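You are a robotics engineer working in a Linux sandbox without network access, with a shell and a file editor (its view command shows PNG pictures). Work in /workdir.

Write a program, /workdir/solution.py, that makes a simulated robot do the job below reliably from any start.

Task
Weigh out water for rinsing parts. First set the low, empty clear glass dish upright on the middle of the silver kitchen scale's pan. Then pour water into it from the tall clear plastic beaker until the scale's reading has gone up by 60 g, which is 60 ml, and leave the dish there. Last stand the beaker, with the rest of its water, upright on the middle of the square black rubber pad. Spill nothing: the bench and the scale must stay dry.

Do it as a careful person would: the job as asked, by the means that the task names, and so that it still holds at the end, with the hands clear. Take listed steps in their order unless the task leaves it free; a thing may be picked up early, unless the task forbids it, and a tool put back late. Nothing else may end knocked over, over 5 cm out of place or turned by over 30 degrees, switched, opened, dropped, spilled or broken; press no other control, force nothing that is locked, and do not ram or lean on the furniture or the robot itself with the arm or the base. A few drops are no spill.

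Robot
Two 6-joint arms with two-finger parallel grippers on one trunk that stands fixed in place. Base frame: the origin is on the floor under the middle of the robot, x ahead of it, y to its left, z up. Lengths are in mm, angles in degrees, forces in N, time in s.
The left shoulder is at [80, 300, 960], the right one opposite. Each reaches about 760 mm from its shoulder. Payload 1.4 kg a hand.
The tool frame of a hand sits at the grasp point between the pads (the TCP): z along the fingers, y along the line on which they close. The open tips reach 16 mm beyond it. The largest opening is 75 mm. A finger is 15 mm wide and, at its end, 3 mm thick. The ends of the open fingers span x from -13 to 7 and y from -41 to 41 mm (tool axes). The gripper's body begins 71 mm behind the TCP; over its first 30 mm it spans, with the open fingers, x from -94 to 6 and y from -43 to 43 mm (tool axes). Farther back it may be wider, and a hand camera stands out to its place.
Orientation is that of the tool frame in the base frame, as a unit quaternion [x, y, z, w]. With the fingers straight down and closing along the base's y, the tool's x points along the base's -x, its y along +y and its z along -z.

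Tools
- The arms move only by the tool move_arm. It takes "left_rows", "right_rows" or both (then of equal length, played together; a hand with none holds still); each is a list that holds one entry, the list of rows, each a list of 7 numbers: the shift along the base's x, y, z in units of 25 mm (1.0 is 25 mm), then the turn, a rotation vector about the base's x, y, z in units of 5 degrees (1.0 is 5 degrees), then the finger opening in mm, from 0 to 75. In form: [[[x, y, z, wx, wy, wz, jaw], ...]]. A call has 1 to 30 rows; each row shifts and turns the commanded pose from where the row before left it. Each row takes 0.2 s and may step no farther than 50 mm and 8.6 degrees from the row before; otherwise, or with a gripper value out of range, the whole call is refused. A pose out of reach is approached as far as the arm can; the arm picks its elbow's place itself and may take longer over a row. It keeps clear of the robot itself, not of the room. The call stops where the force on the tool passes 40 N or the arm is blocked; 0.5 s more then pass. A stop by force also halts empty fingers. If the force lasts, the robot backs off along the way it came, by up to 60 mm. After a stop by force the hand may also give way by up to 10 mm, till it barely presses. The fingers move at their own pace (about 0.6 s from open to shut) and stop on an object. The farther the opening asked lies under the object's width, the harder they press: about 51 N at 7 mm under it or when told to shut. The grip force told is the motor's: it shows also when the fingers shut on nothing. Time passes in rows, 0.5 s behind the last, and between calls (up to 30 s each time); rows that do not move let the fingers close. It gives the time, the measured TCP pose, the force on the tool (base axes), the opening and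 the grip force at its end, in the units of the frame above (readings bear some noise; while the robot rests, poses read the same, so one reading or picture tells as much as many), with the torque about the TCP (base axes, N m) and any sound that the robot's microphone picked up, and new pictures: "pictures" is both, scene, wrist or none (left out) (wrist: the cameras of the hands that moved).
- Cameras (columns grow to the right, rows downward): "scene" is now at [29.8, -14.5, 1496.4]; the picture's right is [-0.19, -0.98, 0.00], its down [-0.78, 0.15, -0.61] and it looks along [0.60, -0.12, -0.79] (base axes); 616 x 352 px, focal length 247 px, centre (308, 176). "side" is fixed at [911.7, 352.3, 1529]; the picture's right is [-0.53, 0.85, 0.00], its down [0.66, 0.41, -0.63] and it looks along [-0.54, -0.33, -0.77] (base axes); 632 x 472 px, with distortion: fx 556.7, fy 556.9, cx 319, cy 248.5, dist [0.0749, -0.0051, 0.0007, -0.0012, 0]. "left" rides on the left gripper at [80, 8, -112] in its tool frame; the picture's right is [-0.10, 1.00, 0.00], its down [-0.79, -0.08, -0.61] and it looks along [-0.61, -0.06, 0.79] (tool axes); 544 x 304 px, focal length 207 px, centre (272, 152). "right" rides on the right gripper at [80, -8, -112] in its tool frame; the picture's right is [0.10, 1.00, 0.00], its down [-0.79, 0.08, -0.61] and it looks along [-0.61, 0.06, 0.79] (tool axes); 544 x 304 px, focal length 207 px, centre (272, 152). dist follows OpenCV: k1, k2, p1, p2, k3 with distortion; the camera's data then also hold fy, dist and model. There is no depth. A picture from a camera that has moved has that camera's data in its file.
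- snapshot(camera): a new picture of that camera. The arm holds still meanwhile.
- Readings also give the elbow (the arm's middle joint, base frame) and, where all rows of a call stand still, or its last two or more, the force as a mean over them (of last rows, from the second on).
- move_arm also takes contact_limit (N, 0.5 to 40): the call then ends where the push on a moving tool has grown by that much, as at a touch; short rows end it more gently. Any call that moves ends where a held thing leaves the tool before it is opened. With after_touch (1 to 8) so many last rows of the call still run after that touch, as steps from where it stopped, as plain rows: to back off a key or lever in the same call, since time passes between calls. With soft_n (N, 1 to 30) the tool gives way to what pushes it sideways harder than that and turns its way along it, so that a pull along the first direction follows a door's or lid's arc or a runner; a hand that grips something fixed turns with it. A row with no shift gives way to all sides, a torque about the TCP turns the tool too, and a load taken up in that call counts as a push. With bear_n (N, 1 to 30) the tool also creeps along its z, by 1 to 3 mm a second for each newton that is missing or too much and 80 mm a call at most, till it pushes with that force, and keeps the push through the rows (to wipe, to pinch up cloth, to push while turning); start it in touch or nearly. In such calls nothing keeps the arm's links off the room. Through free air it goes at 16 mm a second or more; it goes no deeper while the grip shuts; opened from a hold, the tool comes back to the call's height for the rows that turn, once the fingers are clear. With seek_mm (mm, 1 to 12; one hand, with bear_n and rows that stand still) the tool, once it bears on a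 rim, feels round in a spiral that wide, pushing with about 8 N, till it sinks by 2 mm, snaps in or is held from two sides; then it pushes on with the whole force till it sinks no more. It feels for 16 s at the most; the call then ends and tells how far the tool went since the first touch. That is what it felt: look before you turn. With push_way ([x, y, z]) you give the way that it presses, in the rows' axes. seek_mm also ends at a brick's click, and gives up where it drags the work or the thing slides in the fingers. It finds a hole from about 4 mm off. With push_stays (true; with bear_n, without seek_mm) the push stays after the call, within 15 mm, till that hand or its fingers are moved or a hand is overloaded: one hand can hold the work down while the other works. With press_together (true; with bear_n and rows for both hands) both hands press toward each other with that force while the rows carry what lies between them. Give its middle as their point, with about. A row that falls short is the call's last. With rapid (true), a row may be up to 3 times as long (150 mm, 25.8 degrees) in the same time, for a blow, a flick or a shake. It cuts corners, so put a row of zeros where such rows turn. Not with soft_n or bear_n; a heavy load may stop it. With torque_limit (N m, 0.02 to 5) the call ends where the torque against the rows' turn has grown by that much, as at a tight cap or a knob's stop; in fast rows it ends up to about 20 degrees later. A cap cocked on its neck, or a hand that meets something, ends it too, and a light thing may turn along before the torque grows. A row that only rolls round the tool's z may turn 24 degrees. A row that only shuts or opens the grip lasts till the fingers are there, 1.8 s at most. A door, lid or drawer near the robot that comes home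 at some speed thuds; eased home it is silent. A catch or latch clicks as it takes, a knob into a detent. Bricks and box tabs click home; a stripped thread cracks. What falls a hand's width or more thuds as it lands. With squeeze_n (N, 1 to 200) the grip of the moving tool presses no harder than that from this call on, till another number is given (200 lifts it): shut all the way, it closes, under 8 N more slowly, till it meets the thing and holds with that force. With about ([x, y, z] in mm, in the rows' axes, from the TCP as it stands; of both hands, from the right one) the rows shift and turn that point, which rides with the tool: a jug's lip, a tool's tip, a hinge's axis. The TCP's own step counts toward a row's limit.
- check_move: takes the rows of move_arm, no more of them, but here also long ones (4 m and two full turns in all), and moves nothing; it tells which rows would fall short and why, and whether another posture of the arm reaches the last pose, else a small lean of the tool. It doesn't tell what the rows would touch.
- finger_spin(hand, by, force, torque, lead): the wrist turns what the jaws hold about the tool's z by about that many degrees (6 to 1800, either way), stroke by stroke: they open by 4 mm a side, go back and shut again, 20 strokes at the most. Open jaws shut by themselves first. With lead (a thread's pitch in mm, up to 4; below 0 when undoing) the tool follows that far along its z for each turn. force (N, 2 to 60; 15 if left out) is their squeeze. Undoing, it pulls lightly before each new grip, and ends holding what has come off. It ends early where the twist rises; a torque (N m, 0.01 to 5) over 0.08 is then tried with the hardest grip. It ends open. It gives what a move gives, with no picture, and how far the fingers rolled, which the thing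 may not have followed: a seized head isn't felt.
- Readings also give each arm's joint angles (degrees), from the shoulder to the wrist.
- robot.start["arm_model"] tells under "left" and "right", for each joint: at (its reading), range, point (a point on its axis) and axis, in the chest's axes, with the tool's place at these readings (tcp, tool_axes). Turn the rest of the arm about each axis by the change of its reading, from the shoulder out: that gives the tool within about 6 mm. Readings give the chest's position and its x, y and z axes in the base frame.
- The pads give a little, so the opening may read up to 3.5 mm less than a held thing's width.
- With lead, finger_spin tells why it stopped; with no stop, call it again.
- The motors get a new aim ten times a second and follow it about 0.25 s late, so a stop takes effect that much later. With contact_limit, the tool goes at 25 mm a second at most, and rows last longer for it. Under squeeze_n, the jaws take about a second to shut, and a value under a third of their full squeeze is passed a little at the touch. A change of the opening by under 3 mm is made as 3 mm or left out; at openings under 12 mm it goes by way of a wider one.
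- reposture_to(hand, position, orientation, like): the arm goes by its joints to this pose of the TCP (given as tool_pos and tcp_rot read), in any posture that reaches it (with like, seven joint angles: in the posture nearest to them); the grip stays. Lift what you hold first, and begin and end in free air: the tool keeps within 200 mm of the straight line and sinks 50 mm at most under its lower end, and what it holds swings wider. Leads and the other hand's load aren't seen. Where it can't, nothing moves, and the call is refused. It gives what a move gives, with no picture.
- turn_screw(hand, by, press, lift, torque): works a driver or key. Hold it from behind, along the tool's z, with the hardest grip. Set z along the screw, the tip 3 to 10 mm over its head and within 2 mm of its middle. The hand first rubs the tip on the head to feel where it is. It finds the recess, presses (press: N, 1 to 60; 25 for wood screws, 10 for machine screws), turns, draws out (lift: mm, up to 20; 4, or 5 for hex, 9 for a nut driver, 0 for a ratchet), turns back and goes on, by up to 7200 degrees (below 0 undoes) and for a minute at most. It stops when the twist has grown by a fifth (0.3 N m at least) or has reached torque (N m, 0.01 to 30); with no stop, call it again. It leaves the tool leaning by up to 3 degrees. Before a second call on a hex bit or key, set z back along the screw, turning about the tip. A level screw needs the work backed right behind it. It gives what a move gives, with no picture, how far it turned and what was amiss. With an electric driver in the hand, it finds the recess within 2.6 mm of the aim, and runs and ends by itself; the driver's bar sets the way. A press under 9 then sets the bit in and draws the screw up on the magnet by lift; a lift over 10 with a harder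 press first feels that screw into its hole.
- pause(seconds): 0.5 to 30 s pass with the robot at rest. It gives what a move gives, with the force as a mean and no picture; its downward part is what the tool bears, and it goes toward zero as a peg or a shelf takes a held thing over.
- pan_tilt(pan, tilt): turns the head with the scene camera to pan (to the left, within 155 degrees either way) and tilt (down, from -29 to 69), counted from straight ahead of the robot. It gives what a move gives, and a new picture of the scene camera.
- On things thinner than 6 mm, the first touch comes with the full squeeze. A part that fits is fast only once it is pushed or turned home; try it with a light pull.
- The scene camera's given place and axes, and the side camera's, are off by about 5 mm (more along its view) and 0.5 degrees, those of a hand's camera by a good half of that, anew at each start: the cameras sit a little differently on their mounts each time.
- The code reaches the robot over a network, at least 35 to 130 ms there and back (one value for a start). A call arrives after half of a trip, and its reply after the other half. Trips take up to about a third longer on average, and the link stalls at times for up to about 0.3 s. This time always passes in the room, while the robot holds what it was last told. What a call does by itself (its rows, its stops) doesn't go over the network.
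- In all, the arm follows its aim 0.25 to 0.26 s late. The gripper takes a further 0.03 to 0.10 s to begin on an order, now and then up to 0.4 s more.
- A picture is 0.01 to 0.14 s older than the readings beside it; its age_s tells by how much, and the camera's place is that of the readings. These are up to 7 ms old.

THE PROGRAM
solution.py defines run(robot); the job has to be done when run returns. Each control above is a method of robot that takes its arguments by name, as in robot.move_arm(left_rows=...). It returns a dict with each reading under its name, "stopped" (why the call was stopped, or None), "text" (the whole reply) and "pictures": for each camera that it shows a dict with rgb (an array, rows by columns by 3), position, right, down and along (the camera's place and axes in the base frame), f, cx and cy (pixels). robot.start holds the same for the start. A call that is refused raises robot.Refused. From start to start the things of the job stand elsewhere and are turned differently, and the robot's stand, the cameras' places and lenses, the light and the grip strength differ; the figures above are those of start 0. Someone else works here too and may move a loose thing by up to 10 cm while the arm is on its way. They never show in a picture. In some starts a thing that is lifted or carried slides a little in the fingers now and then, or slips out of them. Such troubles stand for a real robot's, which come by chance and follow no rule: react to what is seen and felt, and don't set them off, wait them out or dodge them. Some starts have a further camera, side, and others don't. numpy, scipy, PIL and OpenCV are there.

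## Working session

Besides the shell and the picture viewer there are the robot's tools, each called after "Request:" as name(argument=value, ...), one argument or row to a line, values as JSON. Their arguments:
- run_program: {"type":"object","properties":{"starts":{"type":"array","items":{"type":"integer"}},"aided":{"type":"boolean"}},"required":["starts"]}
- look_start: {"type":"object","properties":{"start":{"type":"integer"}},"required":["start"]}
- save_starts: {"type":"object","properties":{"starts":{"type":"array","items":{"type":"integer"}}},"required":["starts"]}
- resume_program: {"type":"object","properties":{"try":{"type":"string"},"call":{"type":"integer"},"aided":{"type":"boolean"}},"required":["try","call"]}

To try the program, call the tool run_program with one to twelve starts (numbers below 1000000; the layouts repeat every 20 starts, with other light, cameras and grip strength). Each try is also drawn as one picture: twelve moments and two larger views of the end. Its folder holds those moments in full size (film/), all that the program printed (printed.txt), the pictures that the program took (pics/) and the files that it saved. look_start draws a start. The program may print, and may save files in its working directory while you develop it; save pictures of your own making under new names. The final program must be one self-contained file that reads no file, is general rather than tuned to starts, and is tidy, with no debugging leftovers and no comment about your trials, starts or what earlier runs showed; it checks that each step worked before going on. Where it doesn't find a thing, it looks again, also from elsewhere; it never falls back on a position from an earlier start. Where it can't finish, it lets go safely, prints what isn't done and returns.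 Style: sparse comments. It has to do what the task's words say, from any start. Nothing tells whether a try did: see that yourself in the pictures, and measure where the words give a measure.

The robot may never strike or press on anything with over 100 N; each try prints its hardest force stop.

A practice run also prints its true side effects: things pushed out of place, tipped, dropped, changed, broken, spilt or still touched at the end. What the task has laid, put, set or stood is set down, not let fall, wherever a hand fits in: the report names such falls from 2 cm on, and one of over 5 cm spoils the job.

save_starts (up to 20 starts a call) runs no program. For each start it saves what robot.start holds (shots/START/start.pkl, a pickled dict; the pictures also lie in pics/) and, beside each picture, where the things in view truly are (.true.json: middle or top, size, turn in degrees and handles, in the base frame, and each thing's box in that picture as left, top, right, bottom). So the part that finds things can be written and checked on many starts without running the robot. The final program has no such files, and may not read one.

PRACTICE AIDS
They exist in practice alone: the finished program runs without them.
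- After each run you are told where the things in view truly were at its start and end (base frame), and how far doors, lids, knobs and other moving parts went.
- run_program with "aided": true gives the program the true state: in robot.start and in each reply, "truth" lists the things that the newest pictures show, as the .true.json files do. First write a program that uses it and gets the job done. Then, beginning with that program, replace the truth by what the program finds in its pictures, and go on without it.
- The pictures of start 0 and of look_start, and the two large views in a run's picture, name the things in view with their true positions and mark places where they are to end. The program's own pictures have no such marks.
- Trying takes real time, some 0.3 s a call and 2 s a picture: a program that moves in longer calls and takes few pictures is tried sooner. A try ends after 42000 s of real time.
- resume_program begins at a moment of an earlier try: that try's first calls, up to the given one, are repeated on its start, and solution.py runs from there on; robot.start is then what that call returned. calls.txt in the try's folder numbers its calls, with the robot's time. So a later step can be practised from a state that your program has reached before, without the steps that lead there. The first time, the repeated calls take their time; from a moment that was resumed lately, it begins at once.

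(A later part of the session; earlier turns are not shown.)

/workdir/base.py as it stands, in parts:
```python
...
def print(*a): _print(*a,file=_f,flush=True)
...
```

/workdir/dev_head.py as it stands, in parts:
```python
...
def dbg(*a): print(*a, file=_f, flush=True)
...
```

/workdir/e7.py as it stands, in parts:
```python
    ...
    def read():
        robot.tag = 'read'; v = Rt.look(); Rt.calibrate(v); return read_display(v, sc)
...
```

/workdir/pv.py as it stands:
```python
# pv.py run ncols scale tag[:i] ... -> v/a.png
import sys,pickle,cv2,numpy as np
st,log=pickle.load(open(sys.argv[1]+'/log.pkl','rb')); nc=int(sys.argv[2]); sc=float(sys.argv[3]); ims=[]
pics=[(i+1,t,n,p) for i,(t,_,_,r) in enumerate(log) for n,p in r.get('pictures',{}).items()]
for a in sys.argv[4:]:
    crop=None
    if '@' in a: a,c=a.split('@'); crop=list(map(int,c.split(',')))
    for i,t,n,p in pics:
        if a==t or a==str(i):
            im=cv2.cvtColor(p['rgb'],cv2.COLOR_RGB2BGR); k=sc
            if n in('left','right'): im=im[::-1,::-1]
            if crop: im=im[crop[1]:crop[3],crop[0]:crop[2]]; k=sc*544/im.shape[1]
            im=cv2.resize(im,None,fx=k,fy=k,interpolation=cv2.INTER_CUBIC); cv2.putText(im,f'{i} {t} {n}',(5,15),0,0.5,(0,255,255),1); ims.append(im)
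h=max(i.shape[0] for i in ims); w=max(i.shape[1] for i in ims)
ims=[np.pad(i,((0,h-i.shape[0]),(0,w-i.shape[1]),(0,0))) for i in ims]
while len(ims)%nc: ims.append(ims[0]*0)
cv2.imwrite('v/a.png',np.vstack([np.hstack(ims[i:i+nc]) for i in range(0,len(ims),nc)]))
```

```bash
cd /workdir && for r in runs/017_start{108,109,113,119,110,114,117}; do echo $r; grep -E '^pulse|POURED' $r/dbg.txt | cut -c1-150; done; grep -E 'beaker .* held|pulse|POURED' runs/017_start109/dbg.txt | cut -c1-190
```

```text
runs/017_start108
pulse 28.8 59.0 kept 120.2 aim 40 gain 0 sum 0 err [-0.1 -1.   1.8] [ 0.3 -0.3  0.2]
pulse 52.0 70.7 kept 61.3 aim 40 gain 16 sum 16 err [ 1.  -0.2 -0.4] [ 0.  -0.2 -0. ]
pulse 62.9 83.0 kept 13.9 aim 37 gain 50 sum 66 err [ 1.2  1.1 -0. ] [ 0.4 -0.2  0.1]
POURED 66
runs/017_start109
pulse 28.8 59.0 kept 120.2 aim 40 gain 0 sum 0 err [ 0.8 -2.   0. ] [ 0.  -0.1 -0.2]
pulse 52.0 70.7 kept 61.3 aim 40 gain 13 sum 13 err [ 2.  -1.5 -1.2] [ 0.1  0.1 -0.3]
pulse 63.2 84.9 kept 8.7 aim 40 gain 58 sum 71 err [-0.6  1.4 -3.7] [0.4 0.3 0.4]
POURED 71
runs/017_start113
pulse 28.8 59.0 kept 120.2 aim 40 gain 0 sum 0 err [ 0.9 -0.3  3.2] [-0.3 -0.3  0. ]
pulse 52.0 70.7 kept 61.3 aim 40 gain 18 sum 18 err [2.9 0.7 6.6] [-0.  -1.   0.1]
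pulse 62.7 81.9 kept 17.3 aim 36 gain 46 sum 64 err [2.4 0.1 0.7] [-0.2 -0.9  0.1]
POURED 64
runs/017_start119
pulse 28.8 59.0 kept 120.2 aim 40 gain 0 sum 0 err [-1.3  0.   0.1] [-0.1 -0.2 -0.4]
pulse 52.0 70.7 kept 61.3 aim 40 gain 20 sum 20 err [ 0.5 -0.3  0.9] [ 0.4 -0.   0.1]
pulse 62.6 80.8 kept 20.8 aim 34 gain 37 sum 57 err [-1.2 -0.  -3.7] [0.1 0.3 0.2]
pulse 69.1 77.2 kept 33.8 aim 3 gain 1 sum 58 err [-3.8  0.5 -4.8] [0.2 0.6 0.1]
pulse 69.9 77.9 kept 31.3 aim 2 gain 1 sum 59 err [-2.7  0.2 -3.5] [0.3 0.5 0. ]
POURED 59
runs/017_start110
pulse 28.8 59.0 kept 120.2 aim 40 gain 0 sum 0 err [-0.  -0.3  2.4] [-0.2 -0.6 -0.2]
pulse 52.0 70.7 kept 61.3 aim 40 gain 25 sum 25 err [ 4.  -0.9  0.9] [ 0.1 -0.8  0. ]
pulse 62.1 78.4 kept 29.4 aim 30 gain 32 sum 57 err [-1.   0.7 -3.9] [ 0.3 -0.   0.1]
pulse 67.8 75.7 kept 40.0 aim 3 gain 3 sum 60 err [-1.7  1.8 -6.6] [0.5 0.7 0.3]
POURED 60
runs/017_start114
pulse 28.8 59.0 kept 120.2 aim 40 gain 0 sum 0 err [2.5 0.4 1.8] [ 0.  -0.4  0.1]
pulse 52.0 70.7 kept 61.3 aim 40 gain 25 sum 25 err [-0.4  0.6 -2.2] [ 0.5  0.1 -0. ]
pulse 62.1 78.4 kept 29.4 aim 30 gain 35 sum 60 err [-0.2  1.4  0.4] [ 0.5 -0.3  0.5]
POURED 60
runs/017_start117
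pulse 28.8 59.0 kept 120.2 aim 40 gain 0 sum 0 err [-1.4  1.8  3.2] [-0.2 -0.2  0.3]
pulse 52.0 70.7 kept 61.3 aim 40 gain 27 sum 27 err [ 1.2  1.2 -2.5] [-0.  -0.2  0.4]
pulse 61.9 77.5 kept 32.8 aim 28 gain 26 sum 53 err [ 1.   1.9 -2.5] [ 0.3 -0.5  0.4]
pulse 67.7 77.0 kept 34.7 aim 7 gain 7 sum 60 err [ 0.6 -2.5 -6.7] [ 0.2  0.1 -0.1]
POURED 60
beaker 67 held 0.55 0.16 [-2. -1. 55.] w 61.9 off [-0.1 -2.3  2.8] [ 530.1 -215.3  759.9] err [ 2.3 -2.3 -0.6] tilt 0
beaker 69 held 0.43 0.15 [ 2.  0. 55.] w 61.6 off [ 1.2 -2.  -0.3] [ 528.  -212.6  795.4] err [ 0.2 -0.6 -0.1] tilt 1
beaker 71 held 0.48 0.24 [ 0.  2. 53.] w 61.6 off [ 2.1 -2.1 -0.2] [530.  -80.1 797.7] err [ 1.3 -2.2  0.2] tilt 2
beaker 73 held 0.51 0.28 [ 0.  0. 51.] w 61.6 off [3.7 0.1 0.5] [530.3  63.6 798.6] err [ 1.5 -0.5  1.1] tilt 2
beaker 75 held 0.37 0.23 [ 2.  1. 51.] w 61.6 off [ 0.9 -0.1  1.7] [524.4 201.1 797.8] err [-1.5 -0.9  0.3] tilt 2
beaker 78 held 0.45 0.28 [ 0.  0. 51.] w 61.6 off [ 1.1 -2.2 -0.7] [659.6 224.2 795.3] err [ 1.8 -0.9 -1.2] tilt 2
beaker 86 held 0.43 0.15 [ 2. -3. 53.] w 61.6 off [ 0.1 -1.3 -6.9] [654.7 215.5 812.8] err [ 2.1  2.3 -0.7] tilt 28
pulse 28.8 59.0 kept 120.2 aim 40 gain 0 sum 0 err [ 0.8 -2.   0. ] [ 0.  -0.1 -0.2]
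beaker 97 held 0.28 0.11 [-2. -2. 58.] w 60.6 off [ 3.5 -3.7  7.9] [658.5 198.7 834.3] err [ 5.8  0.5 -4.2] tilt 48
pulse 52.0 70.7 kept 61.3 aim 40 gain 13 sum 13 err [ 2.  -1.5 -1.2] [ 0.1  0.1 -0.3]
beaker 111 held 0.29 0.12 [ 0. -1. 55.] w 60.6 off [ 0.6 -3.2  0.9] [649.3 195.5 834.6] err [ 2.5 -0.7 -1.9] tilt 59
pulse 63.2 84.9 kept 8.7 aim 40 gain 58 sum 71 err [-0.6  1.4 -3.7] [0.4 0.3 0.4]
POURED 71
beaker 127 held 0.27 0.18 [ 4.  1. 51.] w 60.4 off [ 0.9  0.7 -0.2] [652.9 228.8 799.9] err [-2.   2.5 -0.6] tilt 6
beaker 130 held 0.28 0.24 [ 0.  0. 59.] w 60.8 off [ 2.4 -0.2  1.2] [532.  201.7 789.1] err [ 1.2 -1.5  0.6] tilt 8
beaker 132 held 0.3 0.13 [ 0. -1. 59.] w 60.8 off [1.7 0.1 2. ] [527.6 202.8 798. ] err [ 1.7 -0.4  0.5] tilt 8
beaker 135 held 0.39 0.18 [ 2.  0. 59.] w 60.8 off [ 0.9 -0.  -0.2] [524.3  61.8 795.8] err [ 0.5 -1.4  1.3] tilt 8
beaker 137 held 0.31 0.2 [10.  3. 57.] w 60.8 off [-0.7 -2.4 -0.4] [502.8 -47.  797.5] err [-8.1  0.8  3. ] tilt 8
beaker 143 held 0.43 0.23 [ 2.  0. 60.] w 60.8 off [-1.7  0.6 -2.3] [517.9 -48.7 767.6] err [ 1.  -1.   1.1] tilt 7
beaker 165 held 0.55 0.14 [-4.  2. 52.] w 60.6 off [ 0.3  1.1 -1.3] [522.3 -54.  760.7] err [ 1.2 -2.3 -0.8] tilt 0
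beaker 168 held 0.56 0.1 [-4.  0. 53.] w 60.6 off [ 0.1 -1.   2.5] [523.4 -54.4 797.4] err [ 2.4 -2.8 -0.1] tilt 1
beaker 170 held 0.54 0.12 [-4.  0. 53.] w 60.6 off [ 0.2 -0.7  1. ] [511.9 -47.6 797. ] err [ 1.9 -2.1 -0.5] tilt 1
beaker 173 held 0.52 0.13 [-4.  2. 53.] w 60.6 off [-0.2 -0.2  0.9] [510.2 -48.8 773.9] err [ 2.1 -2.3 -0.6] tilt 0
```

```bash
cd /workdir && cat tl.py; python3 - <<'E'
import pickle
st,log=pickle.load(open('runs/017_start109/log.pkl','rb'))
for t in st['truth']:
    if 'beaker' in t['name'] or 'dish' in t['name']: print(t)
E
```

```text
# tl.py run first last side name : truth timeline
import pickle,sys
st,log=pickle.load(open(sys.argv[1]+'/log.pkl','rb')); a,b=int(sys.argv[2]),int(sys.argv[3]); s=sys.argv[4]
for i,(t,n,kw,r) in enumerate(log):
    if a<=i+1<=b:
        x=[(x['centre'],x['tilt']) for x in r.get('truth',[]) if any(k in x['name'] for k in sys.argv[5:])]
        rows=kw.get('left_rows',kw.get('right_rows',[[]]))[0]
        print(i+1,t[:10],n[:5],'L' if 'left_rows' in kw else 'R' if 'right_rows' in kw else '',len(rows),*([r['clock'],r[s+'_tool_pos'],r[s+'_ft_force'],r[s+'_gripper_width'],r[s+'_grasp_force']] if 'clock' in r else []),x)
{'name': 'glass rinsing dish', 'centre': [675.0, -31.0, 790.0], 'size': [92.0, 92.0, 60.0], 'yaw': -103.0, 'tilt': 0, 'foot_top_z': [760.0, 820.0]}
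{'name': 'plastic water beaker', 'centre': [528.0, -217.0, 808.0], 'size': [64.0, 62.0, 95.0], 'yaw': 18.0, 'tilt': 0, 'foot_top_z': [760.0, 855.0]}
```

```bash
cd /workdir && cat > pd.py <<'E'
# pd.py runs : per dip: commanded rest, true tilt, opening, peak, gain ; tilt after pour
import sys,re,pickle
for run in sys.argv[1:]:
    L=open(run+'/dbg.txt').read().split('\n'); out=[]; last=None; after=False
    st,log=pickle.load(open(run+'/log.pkl','rb'))
    gf=[r['left_grasp_force'] for t,n,k,r in log if 'left_grasp_force' in r and 55<r['left_gripper_width']<66]
    for l in L:
        m=re.match(r'beaker (\d+) held .* \[(.*?)\] w (\S+) .* tilt (\S+)',l)
        if m:
            last=(m[3],m[4])
            if after: out.append(f'end w{last[0]} t{last[1]}'); after=False
        m=re.match(r'pulse (\S+) (\S+) kept (\S+) aim (\S+) gain (\S+)',l)
        if m: out.append(f'{float(m[1]):.0f}(t{last[1]} w{last[0]})>{m[2]}:{m[5]}')
        if l.startswith('POURED'): after=True
    if out: print(run[5:], 'F',round(sorted(gf)[len(gf)//2]), ' '.join(out))
E
python3 pd.py runs/01[3467]_start*
```

```text
013_start2 F 16 29(t29 w61.6)>59.0:0 52(t52 w61.6)>70.7:27 62(t62 w61.6)>77.5:30 67(t67 w61.5)>75.1:4 end w61.5 t1
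013_start5 F 17 29(t30 w61.4)>59.0:0 52(t52 w61.4)>70.7:30 62(t62 w61.0)>76.2:25 67(t68 w61.0)>75.1:2 68(t67 w61.0)>75.9:3 end w61.0 t2
013_start7 F 19 29(t29 w61.2)>59.0:0 52(t52 w61.2)>70.7:26 62(t62 w61.2)>77.9:31 68(t67 w61.2)>75.4:4 end w61.2 t0
016_start1 F 20 29(t28 w61.9)>59.0:0 52(t51 w61.9)>70.7:24 62(t61 w61.9)>78.9:34 68(t67 w61.9)>75.5:3 end w61.2 t2
016_start3 F 19 29(t28 w61.0)>59.0:0 52(t51 w61.0)>70.7:26 62(t61 w61.0)>77.9:28 68(t67 w61.0)>76.8:5 end w60.8 t1
016_start4 F 20 29(t28 w62.0)>59.0:0 52(t51 w62.0)>70.7:24 62(t61 w62.0)>78.9:36 end w61.7 t0
016_start6 F 16 29(t28 w62.2)>59.0:0 52(t51 w62.2)>70.7:27 62(t61 w62.2)>77.5:25 68(t67 w62.2)>77.5:8 end w62.2 t0
017_start108 F 17 29(t27 w60.5)>59.0:0 52(t51 w60.5)>70.7:16 63(t60 w60.5)>83.0:50 end w60.5 t6
017_start109 F 20 29(t28 w61.6)>59.0:0 52(t48 w60.6)>70.7:13 63(t59 w60.6)>84.9:58 end w60.4 t6
017_start110 F 17 29(t29 w62.3)>59.0:0 52(t51 w62.1)>70.7:25 62(t62 w62.1)>78.4:32 68(t67 w62.1)>75.7:3 end w61.4 t4
017_start111 F 18 29(t28 w62.0)>59.0:0 52(t51 w62.0)>70.7:25 62(t61 w62.0)>78.4:34 end w62.0 t0
017_start113 F 18 29(t28 w61.2)>59.0:0 52(t49 w60.8)>70.7:18 63(t61 w60.8)>81.9:46 end w60.8 t11
017_start114 F 16 29(t29 w61.0)>59.0:0 52(t51 w61.0)>70.7:25 62(t62 w61.0)>78.4:35 end w61.0 t1
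017_start115 F 20 29(t28 w61.9)>59.0:0 52(t51 w61.9)>70.7:23 62(t61 w61.9)>79.3:38 end w61.9 t0
017_start116 F 20 29(t29 w60.9)>59.0:0 52(t51 w60.9)>70.7:25 62(t61 w60.9)>78.4:34 end w60.8 t1
017_start117 F 16 29(t28 w61.2)>59.0:0 52(t51 w61.2)>70.7:27 62(t61 w61.2)>77.5:26 68(t67 w61.0)>77.0:7 end w61.0 t1
017_start118 F 20 29(t28 w62.2)>59.0:0 52(t51 w62.2)>70.7:26 62(t61 w62.2)>77.9:29 68(t66 w61.8)>76.3:4 end w61.8 t1
017_start119 F 17 29(t28 w61.6)>59.0:0 52(t50 w60.7)>70.7:20 63(t61 w60.7)>80.8:37 69(t66 w60.5)>77.2:1 70(t65 w60.5)>77.9:1 end w60.5 t11
```

```bash
cd /workdir && grep -E '^  look' runs/017_start112/dbg.txt | head -14 | cut -c1-150; python3 pv.py runs/017_start112 2 1.0 19 22 26 87
```

```text
  look 7 wide left True 229 238 4 [-1.6 -7.2  1.3]
  look 9 wide left True 152 162 24 [ 7.9  5.7 -6.1]
  look 12 wide right True 154 156 3 [-1.  -0.8  2.6]
  look 14 beaker right True 173 175 2 [-2.9 -0.7 -0.8]
  look 16 dish right True 111 111 6 [ 1.1 -2.2 -3.3]
  look 19 dish left True 96 106 7 [-3.5 -0.9  0.8]
  look 22 dish near left True 27 27 1 [ 0.7 -0.7  0.6]
  look 26 dish ready left False 18 18 4 [0. 0. 0.]
  look 29 dish left True 92 101 7 [-2.7 -0.8  0.2]
  look 32 dish near left True 27 27 0 [ 0.1 -0.2 -0.2]
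  look 36 dish ready left False 5 16 0 [0. 0. 0.]
  look 39 dish left True 95 105 4 [-1.7 -0.8  0.3]
  look 42 dish near left True 28 28 0 [ 0.1  0.1 -0. ]
  look 46 dish ready left False 23 23 10 [0. 0. 0.]
```

View /workdir/v/a.png

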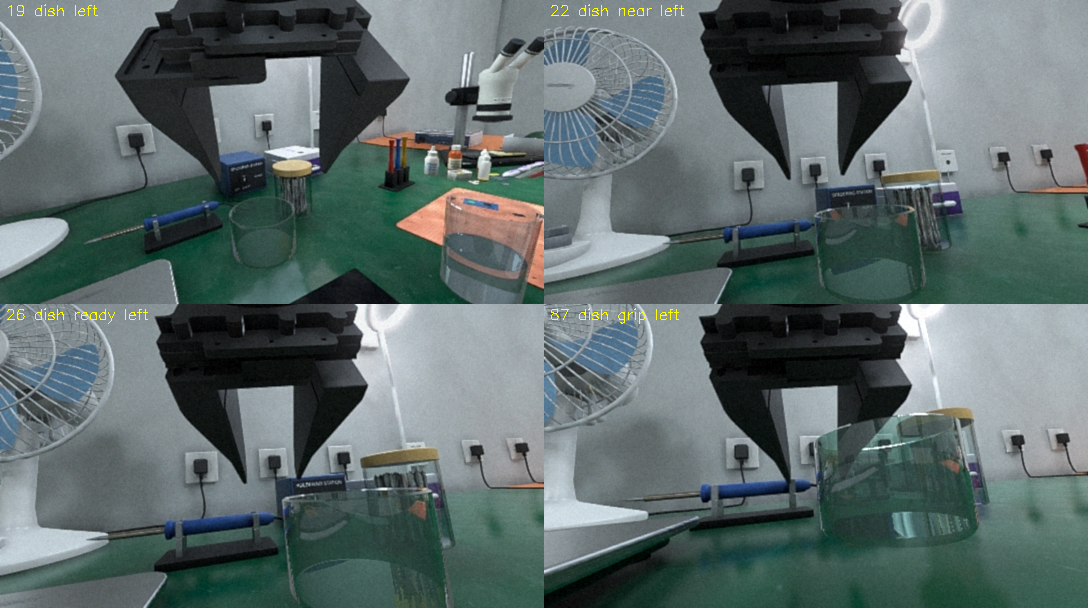

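```bash
cd /workdir && cat cache.py cv.py g5.py; ls cache | head -50
```

```text
# cache.py runs... -> cache/<run>.pkl : list of dicts
import os,sys
from rep import *
os.makedirs('cache',exist_ok=True)
NAMES={'dish':'glass rinsing dish','beaker':'plastic water beaker'}
for run in sys.argv[1:]:
    out=[]
    for i,tag,cam,v,T,shift,arm,flats in replay2(run):
        if tag=='read' and out[-1]['tag']=='read': continue
        out.append(dict(i=i,tag=tag,cam=cam,rgb=v.rgb.astype(np.uint8),p=v.camera.p,R=v.camera.R,f=v.focal,c=v.centre,free=v.free.astype(np.uint8),
            truth={k:(np.array(T[n]['centre'])+shift,T[n].get('tilt',0)) for k,n in NAMES.items() if n in T},hand=None if arm is None else tuple(arm.pose),opening=None if arm is None else arm.opening,
            flats=[f.survey.x[f.part].copy() for f in flats]))
    pickle.dump(out,open('cache/'+os.path.basename(run)+'.pkl','wb')); print(run,len(out))
from load import *
def mk(d):
    v=View(dict(rgb=d['rgb'],right=d['R'][:,0],down=d['R'][:,1],along=d['R'][:,2],position=d['p'],f=d['f'],cx=d['c'][0]+.5,cy=d['c'][1]+.5),d['cam']=='scene'); v.free=d['free'].astype(np.float32); return v
def runs(pat='*'):
    for f in sorted(glob.glob('cache/'+pat+'.pkl')): yield f[6:-4],pickle.load(open(f,'rb'))
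def bench_of(d):
    b=Bench(Survey())
    for f,x in zip((b.scale,b.pad,b.mat),d['flats']): f.put_at(x)
    return b
VES={'dish':DISH,'beaker':BEAKER}
from cv import *
pat=sys.argv[1] if len(sys.argv)>1 else '01*'; rows=[]
for run,D in runs(pat):
    prev=''
    for d in D:
        name=d['tag'].split()[0]; first=not prev.endswith(('shut','held','tilted','read')) and prev!='dish check'; prev=d['tag']
        if not d['tag'].endswith(('shut','held','tilted')): continue
        V=VES[name]; v=mk(d); hand=Pose(*d['hand']); tr=d['truth'][name][0]
        if first:
            pitch=np.degrees(np.arccos(-hand.R[2,2])); hs=holds_for(V); side=np.sign((hand.p-tr)@hand.R[:,1])
            last=planned=min(hs,key=lambda h:np.linalg.norm(turn_between(h.R,tool_turn(0,pitch)))+100*(h.p[1]*side<0))
        R=hand.R@planned.R.T; last=find_held(v,V,hand,planned,last); err=(hand.p+R@(V.height/2*Z-last.p)-tr)@R
        rows.append((name=='dish',*err,find_held.last,find_held.last-find_held.other))
        if abs(err[2])>4 or np.abs(err[:2]).max()>7 or find_held.last<0.38 or find_held.last-find_held.other<0.04: print(run,d['i'],d['tag'],find_held.last,find_held.other,last.p,'err',err)
rows=np.array(rows); np.set_printoptions(precision=2)
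for k in(1,0): r=rows[rows[:,0]==k,1:]; print('dish' if k else 'beaker',len(r),'mean',r.mean(0),'sd',r.std(0))
004_start10.pkl
004_start13.pkl
004_start16.pkl
004_start17.pkl
004_start2.pkl
004_start4.pkl
004_start7.pkl
004_start8.pkl
012_start0.pkl
012_start17.pkl
012_start2.pkl
012_start7.pkl
013_start2.pkl
013_start5.pkl
013_start7.pkl
015_start2.pkl
```

```bash
cd /workdir && echo 108; awk '/take dish right/,/TROUBLE/' runs/017_start108/dbg.txt | cut -c1-170 | grep -v '^  look'; python3 tl.py runs/017_start108 50 58 right rinsing | cut -c1-170; echo 113; grep -B8 -A2 'TROUBLE' runs/017_start113/dbg.txt | cut -c1-420| grep -v '^  look'; echo 115; grep -B6 -A2 'TROUBLE' runs/017_start115/dbg.txt | cut -c1-170; echo 116;  grep -B3 -A2 'TROUBLE' runs/017_start116/dbg.txt | cut -c1-170
```

```text
108
take dish right 13.1 [ 0.  43.5 52. ] 61 20
dish 30 spot 0.42 [683. -67. 760.] err [-2.  -1.5  0. ] tilt 0
dish 33 spot 0.4 [679.  -66.5 760. ] err [-6.1 -0.8  0. ] tilt 0
dish 36 spot 0.36 [681.5 -66.  760. ] err [-3.7 -0.2  0. ] tilt 0
dish 38 spot 0.19 [682.  -65.5 760. ] err [-3.2  0.3  0. ] tilt 0
dish 40 held 0.55 0.24 [ 2.  42.5 52. ] w 6.2 off [ 2.4 -1.1  2.7] [681.9 -66.7 762.6] err [-0.4  1.1  1.6] tilt 1
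dish 43 held 0.68 0.26 [ 2.  41.5 54. ] w 6.2 off [0.  1.2 1.8] [679.6 -63.7 794.8] err [-0.9  4.   0.8] tilt 1
dish 46 held 0.67 0.43 [ 2.  42.5 54. ] w 6.2 off [0.2 0.8 1.7] [659.4  30.7 797.3] err [0.8 3.2 0.3] tilt 2
dish 48 held 0.6 0.36 [ 8.  41.5 54. ] w 6.2 off [-0.7  1.6  0.2] [632.5 125.5 795.7] err [-3.6 -1.3 -0.3] tilt 1
flat (25, np.int64(48))
dish 54 held 0.62 0.38 [ 8.  41.5 55. ] w 6.2 off [-2.7 -0.4 -8.1] [635.  128.2 780.1] err [-3.5 -2.   0.1] tilt 2
TROUBLE 57 the right arm can't reach that far
50 dish held move_ R 1 72.3 [609.4, 161.5, 849.7] [12.1, 9.4, -4.4] 6.2 35.9 [([641.0, 133.0, 818.0], 2)]
51 dish held move_ R 1 73.0 [607.3, 166.4, 862.5] [4.0, 2.8, -2.8] 6.2 36.1 [([642.0, 136.0, 831.0], 2)]
52 dish held move_ R 1 73.8 [610.4, 162.6, 859.4] [-0.1, 0.3, 0.5] 6.2 36.3 [([643.0, 135.0, 829.0], 2)]
53 dish held move_ R 1 74.5 [605.2, 162.1, 841.5] [4.9, 2.9, -2.6] 6.2 36.3 [([638.0, 131.0, 810.0], 2)]
54 dish held snaps  0 [([638.0, 131.0, 810.0], 2)]
55 dish held move_ R 3 75.9 [608.4, 164.7, 839.2] [-6.8, -4.4, 0.0] 6.2 36.6 [([643.0, 135.0, 809.0], 2)]
56 dish held move_ R 2 76.9 [609.1, 166.6, 838.6] [5.8, 4.1, 3.0] 6.2 36.4 [([644.0, 136.0, 809.0], 2)]
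57 dish held move_ R 3 78.2 [607.8, 166.2, 834.2] [3.5, 2.7, 1.1] 36.3 1.1 [([647.0, 135.0, 808.0], 0)]
58 dish held move_ R 5 79.8 [586.0, 137.8, 912.4] [9.3, 6.3, -1.5] 36.3 0.1 [([642.0, 132.0, 808.0], 0)]
113
beaker 162 held 0.3 0.16 [-8.  2. 57.] w 60.8 off [ 1.   1.5 -0.1] [533.6  15.  832.9] err [ 3.6 -3.4 -1.6] tilt 11
beaker 164 held 0.32 0.13 [ 6.  1. 53.] w 60.8 off [-0.2  1.5 -0.9] [496.6 -84.7 838.1] err [-7.3  3.9  3.6] tilt 10
flat (10, np.int64(10))
beaker 166 held 0.36 0.22 [-6. -1. 57.] w 60.8 off [-1.  -0.  -0.8] [ 516.  -102.9  768.2] err [ 3.1 -2.3 -0.3] tilt 10
   ! 169 None ["left hand out of reach, approached as far as the arm can: row 1 (row 1: the arm can't take that pose from this posture; short by 0.0 mm and 3.0 degrees)"]
TROUBLE 169 the left arm stopped: out of reach
115
dish 34 held 0.57 0.18 [ 6.  39.5 51. ] w 8.4 off [-1.8  1.1 -3.2] [658.2 -46.8 789.1] err [-1.9  4.4  1.1] tilt 0
  look 37 dish held right True 38 63 2 [ 0.1 -0.4 -1.6]
dish 37 held 0.52 0.3 [ 4.  42.5 51. ] w 8.4 off [ 0.4 -0.8 -1.9] [649.9  36.9 793.8] err [ 3.7  2.  -0.2] tilt 0
  look 39 dish held right False 21 56 9 [0. 0. 0.]
dish 39 held 0.46 0.37 [ 4.  40.5 50. ] w 8.4 off [-0.4 -0.7 -0.4] [627.4 125.5 796.5] err [3.2 6.5 3.5] tilt 0
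flat (9, np.int64(52))
TROUBLE 39 the place for the dish has moved
aside [627.9 126.2 797.   66.7] [640. -20. 760.]
  look 41 dish held right False 20 56 9 [0. 0. 0.]
116
  look 117 read right True 33 34 0 [0.1 0.1 0.2]
    reads 189 0.94 [1.  0.9 1. ] [0.4 0.1 0.2]
POURED 59
TROUBLE 119 there is no room to set the beaker down
aside [652.  231.3 797.  -41. ] [ 494. -190.  760.]
  look 121 beaker held left True 105 151 2 [ 0.  -0.9  1.5]
```

```bash
cd /workdir && cat rep.py load.py; (python3 cache.py runs/016_start* runs/017_start10* runs/017_start110 runs/017_start111 > /tmp/c1.txt 2>&1 & python3 cache.py runs/017_start11[2-9] > /tmp/c2.txt 2>&1; wait); tail -3 /tmp/c1.txt /tmp/c2.txt; python3 pv.py runs/017_start115 2 1.0 37 39; python3 - <<'E'
import pickle
st,log=pickle.load(open('runs/017_start113/log.pkl','rb'))
print(st['arm_model']['left']['range'])
for i in range(163,171): r=log[i][3]; print(i+1,log[i][1],r.get('left_joint angles'),r.get('left_tool_pos'))
print(log[168][3]['text'][:700])
E
```

```text
from load import *
def replay2(run,verbose=False):
    """yields (index, tag, camera name, calibrated view, truth, shift, arm, (scale,pad,mat))"""
    st,log=pickle.load(open(run+'/log.pkl','rb')); rb=types.SimpleNamespace(start=st)
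    T={t['name']:t for t in st.get('truth',[])}; S=Survey(); A={s:Arm(rb,s,S) for s in ('left','right')}; head=S.add([5,5,6,.5,.5,.5])
    sc=Flat(S,(220,170),20,PAN_TOP-1,looks_grey,True); pad=Flat(S,(153,153),4,BENCH+1,looks_black,False,3); mat=Flat(S,(160,250),10,BENCH+2,looks_salmon,True)
    for i,(tag,name,kw,r) in enumerate(log):
        T.update({t['name']:t for t in r.get('truth',[])})
        if 'left_tool_pos' in r:
            for a in A.values(): a.take(r)
        for n,pic in r.get('pictures',{}).items():
            if n=='side': continue
            if n=='scene':
                v=View(pic,True); c=v.camera
                if not sc.found:
                    for f in S.flats: f.put_at(f.search(v))
                S.update(v,lambda x:Pose(c.p+x[head][:3],turn(x[head][3:])@c.R))
            elif not sc.found: A[n].calibrate_mount(pic); continue
            else:
                v=A[n].view_from(pic); A[n].calibrate(v)
            shift=np.r_[sc.to_world(PAN_MIDDLE)[:2]-T['kitchen scale pan']['top'][:2],0] if T else None
            yield i+1,tag,n,v,dict(T),shift,A.get(n),(sc,pad,mat)
import pickle,glob,sys,types
exec(''.join(open(f).read() for f in sorted(glob.glob('src/[a-g]_*.py'))))
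np.set_printoptions(precision=1,suppress=True,linewidth=200)
def replay(run,verbose=False):
    st,LOG=pickle.load(open(run+'/log.pkl','rb')); rb=types.SimpleNamespace(start=st)
    T={t['name']:t for t in st['truth']}; S=Survey()
    A={s:Arm(rb,s,S) for s in ('left','right')}; out=[]; head=S.add([5,5,6,.5,.5,.5]); msg=''
    sc=Flat(S,(220,170),20,PAN_TOP-1,looks_grey,True); pad=Flat(S,(153,153),4,BENCH+1,looks_black,False,3); mat=Flat(S,(160,250),10,BENCH+2,looks_salmon,True)
    def rep(): print(run[5:],sc.to_world(PAN_MIDDLE)[:2]-T['kitchen scale pan']['top'][:2],round(sc.yaw,1),pad.to_world()[:2]-T['black rubber pad']['centre'][:2],S.x[pad.part][3].round(1),(mat.to_world()-sc.to_world())[:2]-[-95,-528],round(mat.yaw,1),msg)
    for tag,side,_,_,r in LOG:
        if 'left_tool_pos' in r:
            for a in A.values(): a.take(r)
        for n,pic in r.get('pictures',{}).items():
            if n=='scene':
                v=View(pic,True); T.update({t['name']:t for t in r['truth']}); c=v.camera
                for f in S.flats: f.put_at(f.search(v))
                hc=lambda x:Pose(c.p+x[head][:3],turn(x[head][3:])@c.R)
                S.update(v,hc); out.append((tag,v)); sv=v
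            elif tag=='park': A[n].calibrate_mount(pic)
            else:
                v=A[n].view_from(pic); c0=v.camera; ok=A[n].calibrate(v); c1=A[n].camera_with(A[n].errors)
                msg+=f' {tag}{"" if ok else "!"}{S.last[0]}/{S.last[1]},{S.last[2]},j{np.linalg.norm(v.camera.p-c0.p):.0f}'
                out.append((tag,v))
    sv.camera=hc(S.x)
    if verbose: rep()
    T['shift']=sc.to_world(PAN_MIDDLE)[:2]-T['kitchen scale pan']['top'][:2]
    return T,out,(sc,pad,mat)
if __name__=='__main__':
    for run in sys.argv[1:]: replay(run,True)
[[-148.0, 173.0], [-88.0, 118.0], [0.0, 0.0], [2.0, 175.0], [-88.0, 88.0], [2.0, 178.0], [-118.0, 118.0]]
164 snapshot None None
165 move_arm [43.0, 47.1, 0.0, 95.7, -27.8, 91.9, 0.4] [508.7, -110.8, 839.2]
166 snapshot None None
167 move_arm [43.2, 46.5, 0.0, 99.2, -32.1, 92.2, 0.8] [502.6, -107.4, 836.6]
168 move_arm [43.2, 46.7, 0.0, 99.6, -33.0, 92.2, 0.9] [501.8, -107.4, 835.2]
169 move_arm [43.1, 46.6, 0.0, 99.6, -33.1, 92.2, 0.8] [502.7, -107.0, 835.9]
170 move_arm [43.4, 28.4, 0.0, 108.5, -23.2, 92.2, 0.8] [470.2, -79.8, 917.8]
171 move_arm [-19.1, -24.1, 0.0, 139.2, 1.8, 89.2, -0.6] [394.8, 414.3, 1003.0]
clock: 215.4
left_tool_pos: [502.7, -107.0, 835.9]
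left_tcp_rot: [0.292, 0.782, -0.191, 0.516]
left_ft_force: [1.2, -0.6, -0.3]
left_mean force: [1.34, -0.6, -0.01]
left_ft_torque: [0.02, 0.07, -0.01]
left_gripper_width: 74.9
left_grasp_force: 0.0
left_joint angles: [43.1, 46.6, 0.0, 99.6, -33.1, 92.2, 0.8]
left_elbow: [214.9, 155.0, 1140.9]
left hand out of reach, approached as far as the arm can: row 1 (row 1: the arm can't take that pose from this posture; short by 0.0 mm and 3.0 degrees)
right_tool_pos: [400.0, -415.4, 1012.9]
right_tcp_rot: [0.153, 0.848, -0.068, 0.503]
right_ft_force: [1.4, 0.1, -1.6]
right_mean force: [1.07, -0.04, -0.94]
right_ft_torque: [-0.08, 0.0, 0.03]
right_griptail: option used in invalid context -- 3
```

View /workdir/v/a.png

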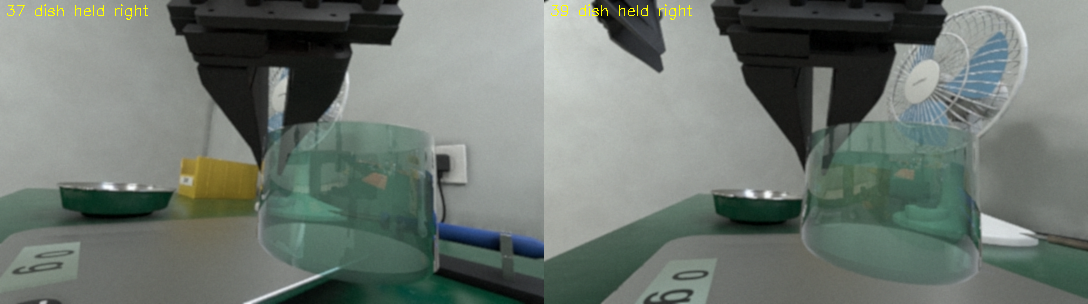

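```bash
cd /workdir && python3 - <<'E'
import pickle,numpy as np,glob
np.set_printoptions(precision=2,suppress=True,linewidth=200)
st,log=pickle.load(open('runs/017_start113/log.pkl','rb'))
for i in (164,166,167,168,169):
    t,n,kw,r=log[i]; print(i+1,np.array(kw['left_rows'][0]), r['left_tcp_rot'],r['left_ft_force'],r['left_ft_torque'],[ (x['centre'],x['tilt']) for x in r['truth'] if 'beaker' in x['name']])
print(log[168][3]['text'][700:])
E
grep -l "out of reach" runs/*/dbg.txt; cat /tmp/c1.txt /tmp/c2.txt | wc -l
```

```text
165 [[ 0.1  -0.09 -0.1  -0.12 -0.12  0.01  0.  ]
 [ 0.04 -0.04 -0.22 -0.    0.    0.01  0.  ]
 [ 0.04 -0.04 -0.22 -0.    0.    0.01  0.  ]
 [ 0.04 -0.04 -0.22 -0.    0.    0.01  0.  ]
 [ 0.04 -0.04 -0.22 -0.    0.    0.01  0.  ]
 [ 0.04 -0.04 -0.22 -0.    0.    0.01  0.  ]
 [ 0.04 -0.04 -0.22 -0.    0.    0.01  0.  ]
 [ 0.04 -0.04 -0.22 -0.    0.    0.01  0.  ]
 [ 0.04 -0.04 -0.22 -0.    0.    0.01  0.  ]
 [ 0.04 -0.04 -0.22 -0.    0.    0.01  0.  ]
 [ 0.04 -0.04 -0.22 -0.    0.    0.01  0.  ]
 [ 0.04 -0.04 -0.22 -0.    0.    0.01  0.  ]] [0.298, 0.789, -0.186, 0.504] [-3.2, 4.2, 1.2] [0.06, 0.07, -0.01] [([518.0, -105.0, 816.0], 10)]
167 [[-0.21  0.17 -0.08  0.02  0.06  0.01  0.  ]
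 [-0.07  0.04  0.11 -0.07 -0.07  0.    0.  ]
 [-0.1   0.06 -0.09 -0.    0.    0.    0.  ]
 [-0.1   0.06 -0.09 -0.    0.    0.    0.  ]] [0.292, 0.784, -0.19, 0.514] [4.3, -3.0, -2.2] [0.09, 0.08, -0.03] [([513.0, -102.0, 813.0], 12)]
168 [[-0.27  0.24 -0.94  0.48  0.51 -0.01  0.  ]
 [ 0.    0.    0.    0.    0.    0.    0.  ]] [0.292, 0.782, -0.192, 0.515] [3.4, -1.5, 2.8] [0.13, 0.17, -0.06] [([513.0, -102.0, 813.0], 12)]
169 [[ 0.  0.  0.  0.  0.  0. 75.]
 [ 0.  0.  0.  0.  0.  0. 75.]
 [ 0.  0.  0.  0.  0.  0. 75.]] [0.292, 0.782, -0.191, 0.516] [1.2, -0.6, -0.3] [0.02, 0.07, -0.01] [([521.0, -107.0, 809.0], 0)]
170 [[-0.24  0.21  0.72  0.04  0.05 -0.   75.  ]
 [-0.17  0.15  0.68 -0.    0.   -0.   75.  ]
 [-0.17  0.15  0.68 -0.    0.   -0.   75.  ]
 [-0.17  0.15  0.68 -0.    0.   -0.   75.  ]
 [-0.17  0.15  0.68 -0.    0.   -0.   75.  ]
 [-0.17  0.15  0.68 -0.    0.   -0.   75.  ]] [0.294, 0.784, -0.191, 0.513] [1.6, -1.2, -1.4] [-0.02, -0.07, 0.01] [([521.0, -107.0, 809.0], 0)]
per_width: 5.7
right_grasp_force: 0.0
right_joint angles: [-19.6, -22.0, 0.0, 134.1, 6.9, 88.6, 1.7]
right_elbow: [-15.1, -273.1, 1204.9]
left joints allow a turn about the tool's z of: [120.0, -110.0]
chest position: [-0.2, 0.0, 960.1]
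chest axes: [[1.0, 0.0, 0.0], [0.0, 1.0, 0.0], [0.0, 0.0, 1.0]]
head pan, tilt: [-0.1, 51.9]
runs/008_start18/dbg.txt
runs/017_start113/dbg.txt
16
```

```bash
cd /workdir && grep -h "commanded\|out of reach" runs/*/dbg.txt | cut -c1-500 | sort | uniq | head -12; python3 - <<'E'
import pickle,numpy as np
from scipy.spatial.transform import Rotation as Ro
np.set_printoptions(precision=1,suppress=True,linewidth=200)
for run in ('runs/017_start113','runs/013_start2'):
    st,log=pickle.load(open(run+'/log.pkl','rb'))
    p=np.array(st['left_tool_pos']); out=[]
    for i,(t,n,kw,r) in enumerate(log):
        if 'left_rows' in kw:
            rows=np.array(kw['left_rows'][0]); p=p+25*rows[:,:3].sum(0)
            out.append((i+1,(np.array(r['left_tool_pos'])-p), r['stopped']))
    print(run); print(' '.join(f'{i}{e}{"STOP" if s else ""}' for i,e,s in out[-26:]))
E
```

```text
   ! 106 None ['left hand out of reach, approached as far as the arm can: row 1 (row 1: the arm would meet the other arm; short by 2.0 mm and 4.0 degrees)']
   ! 169 None ["left hand out of reach, approached as far as the arm can: row 1 (row 1: the arm can't take that pose from this posture; short by 0.0 mm and 3.0 degrees)"]
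   ! 33 stopped in row 5 (right hand): the held thing left the tool; the commanded pose is now the measured one ['stopped in row 5 (right hand): the held thing left the tool; the commanded pose is now the measured one']
   ! 64 stopped in row 5 (right hand): the held thing left the tool; the commanded pose is now the measured one ['stopped in row 5 (right hand): the held thing left the tool; the commanded pose is now the measured one']
   ! 96 stopped in row 1 (right hand): the held thing left the tool; the commanded pose is now the measured one ['stopped in row 1 (right hand): the held thing left the tool; the commanded pose is now the measured one']
TROUBLE 169 the left arm stopped: out of reach
TROUBLE 33 the right arm stopped: stopped in row 5 (right hand): the held thing left the tool; the commanded pose is now the measured one
TROUBLE 64 the right arm stopped: stopped in row 5 (right hand): the held thing left the tool; the commanded pose is now the measured one
TROUBLE 96 the right arm stopped: stopped in row 1 (right hand): the held thing left the tool; the commanded pose is now the measured one
runs/017_start113
187[-0.8 -1.  -3.6] 188[-4.2 -0.2  1.7] 190[-1.8  1.7  0.3] 191[ -7.2   1.2 -14.1] 192[ -4.9   2.1 -10.1] 194[-1.   0.1  5.2] 195[-1.2 -0.4  4.3] 196[-2.   2.  -8.2] 197[ -1.9   2.4 -10.9] 198[ -2.5   1.4 -10.7] 200[ -2.3   1.5 -10.5] 202[ -3.6   2.7 -17.2] 204[ -3.5   3.9 -17.4] 205[-2.9  2.7 -9.7] 207[-2.6  2.8 -2.9] 208[-2.   2.3 -2.4] 209[-2.3  1.9 -1.2] 210[-4.  -0.1 -2. ] 211[-2.2  2.1 -2.4] 213[-0.4  0.4  4.7] 214[ 3.6 -3.7 15.4] 215[ 4.5 -3.3 16.4] 216[-2.1  1.3 -8.5] 217[-2.3  0.1 -6.6] 218[-0.1  1.   3.1] 220[ 0.2 -0.1  0.6]
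runs/013_start2
303[-5.8  1.2 -4.9] 304[-6.3 -0.6 -9.6] 305[ -3.6   1.3 -11. ] 306[ -7.9   0.8 -20.7] 307[ -6.9  -0.3 -24.1] 312[-6.1 -0.3 -5.1] 319[-2.8 -0.6 -0.5] 320[-2.   2.7  0.4] 322[ -4.6   3.2 -12.8] 323[ -7.    3.7 -16.8] 325[-4.6  2.9 -3.8] 326[-5.2 -1.9 -1.5] 328[-3.7  4.3 -4. ] 330[-4.6  4.4 -6.3] 331[-3.5  4.5 -7.1] 332[ -3.7   6.3 -12.4] 333[ -3.4   3.7 -12.5] 334[ -5.4   2.4 -15.2] 336[-7.3  2.5 -6.3] 337[ 1.1 -4.7 10.3] 338[ 1.  -4.6 10.1] 339[-2.9 -0.4 -8.3] 340[-1.5 -1.1 -5.5] 341[0.9 0.3 5.8] 343[-1.8 -0.7  7.3] 345[-0.1  1.7 -0.8]
```

```bash
cd /workdir && python3 - <<'E'
import pickle,numpy as np
from scipy.spatial.transform import Rotation as Ro
np.set_printoptions(precision=1,suppress=True,linewidth=200)
for run,a,b in (('runs/017_start113',150,180),('runs/008_start18',98,125)):
    st,log=pickle.load(open(run+'/log.pkl','rb'))
    p=np.array(st['left_tool_pos']); R=Ro.from_quat(st['left_tcp_rot']); out=[]
    for i,(t,n,kw,r) in enumerate(log):
        if 'left_rows' in kw:
            rows=np.array(kw['left_rows'][0]); p=p+25*rows[:,:3].sum(0)
            for w in rows: R=Ro.from_rotvec(5*w[3:6],degrees=True)*R
            if a<=i<=b: print(i+1,np.array(r['left_tool_pos'])-p,(Ro.from_quat(r['left_tcp_rot'])*R.inv()).as_rotvec(degrees=True),'OUT' if 'out of reach' in r['text'] else '')
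E
```

```text
155 [ -4.    0.5 -20.6] [0.7 2.3 0.4] 
156 [ -2.9   1.1 -18.6] [0.2 2.5 0.9] 
158 [ -2.1   1.3 -10.4] [ 1.1  2.1 -0.1] 
160 [-2.5  3.4 -4. ] [0.3 0.9 0.4] 
161 [-4.3  0.1 -3.9] [ 0.5  1.1 -0.2] 
163 [-1.5  5.5 -5.1] [0.8 0.8 0.5] 
165 [-4.7  4.6 -7.6] [ 1.3  1.4 -0.3] 
167 [ 1.2 -0.4 -6.2] [0.4 0.5 0. ] 
168 [ 7.1 -6.5 15.9] [-2.2 -2.2 -0.1] 
169 [ 8.  -6.1 16.6] [-2.2 -2.3 -0. ] OUT
170 [ 2.3 -2.6 -4.1] [-2.1 -2.2 -0.2] 
171 [ 1.6 -0.4  2.9] [ 0.9 -3.3 -0.1] 
173 [-1.   0.9  2.9] [-2.1 -3.1 -0.1] 
175 [0.4 0.4 7.7] [-2.5 -2.9  0.4] 
177 [ 1.5  0.7 -0.6] [ 0.6 -2.6 -0.1] 
102 [-6.6  2.7 -9.9] [-5.9  3.  -0.3] 
106 [ -6.1   3.7 -11.4] [-9.9  3.5 -0.4] OUT
```

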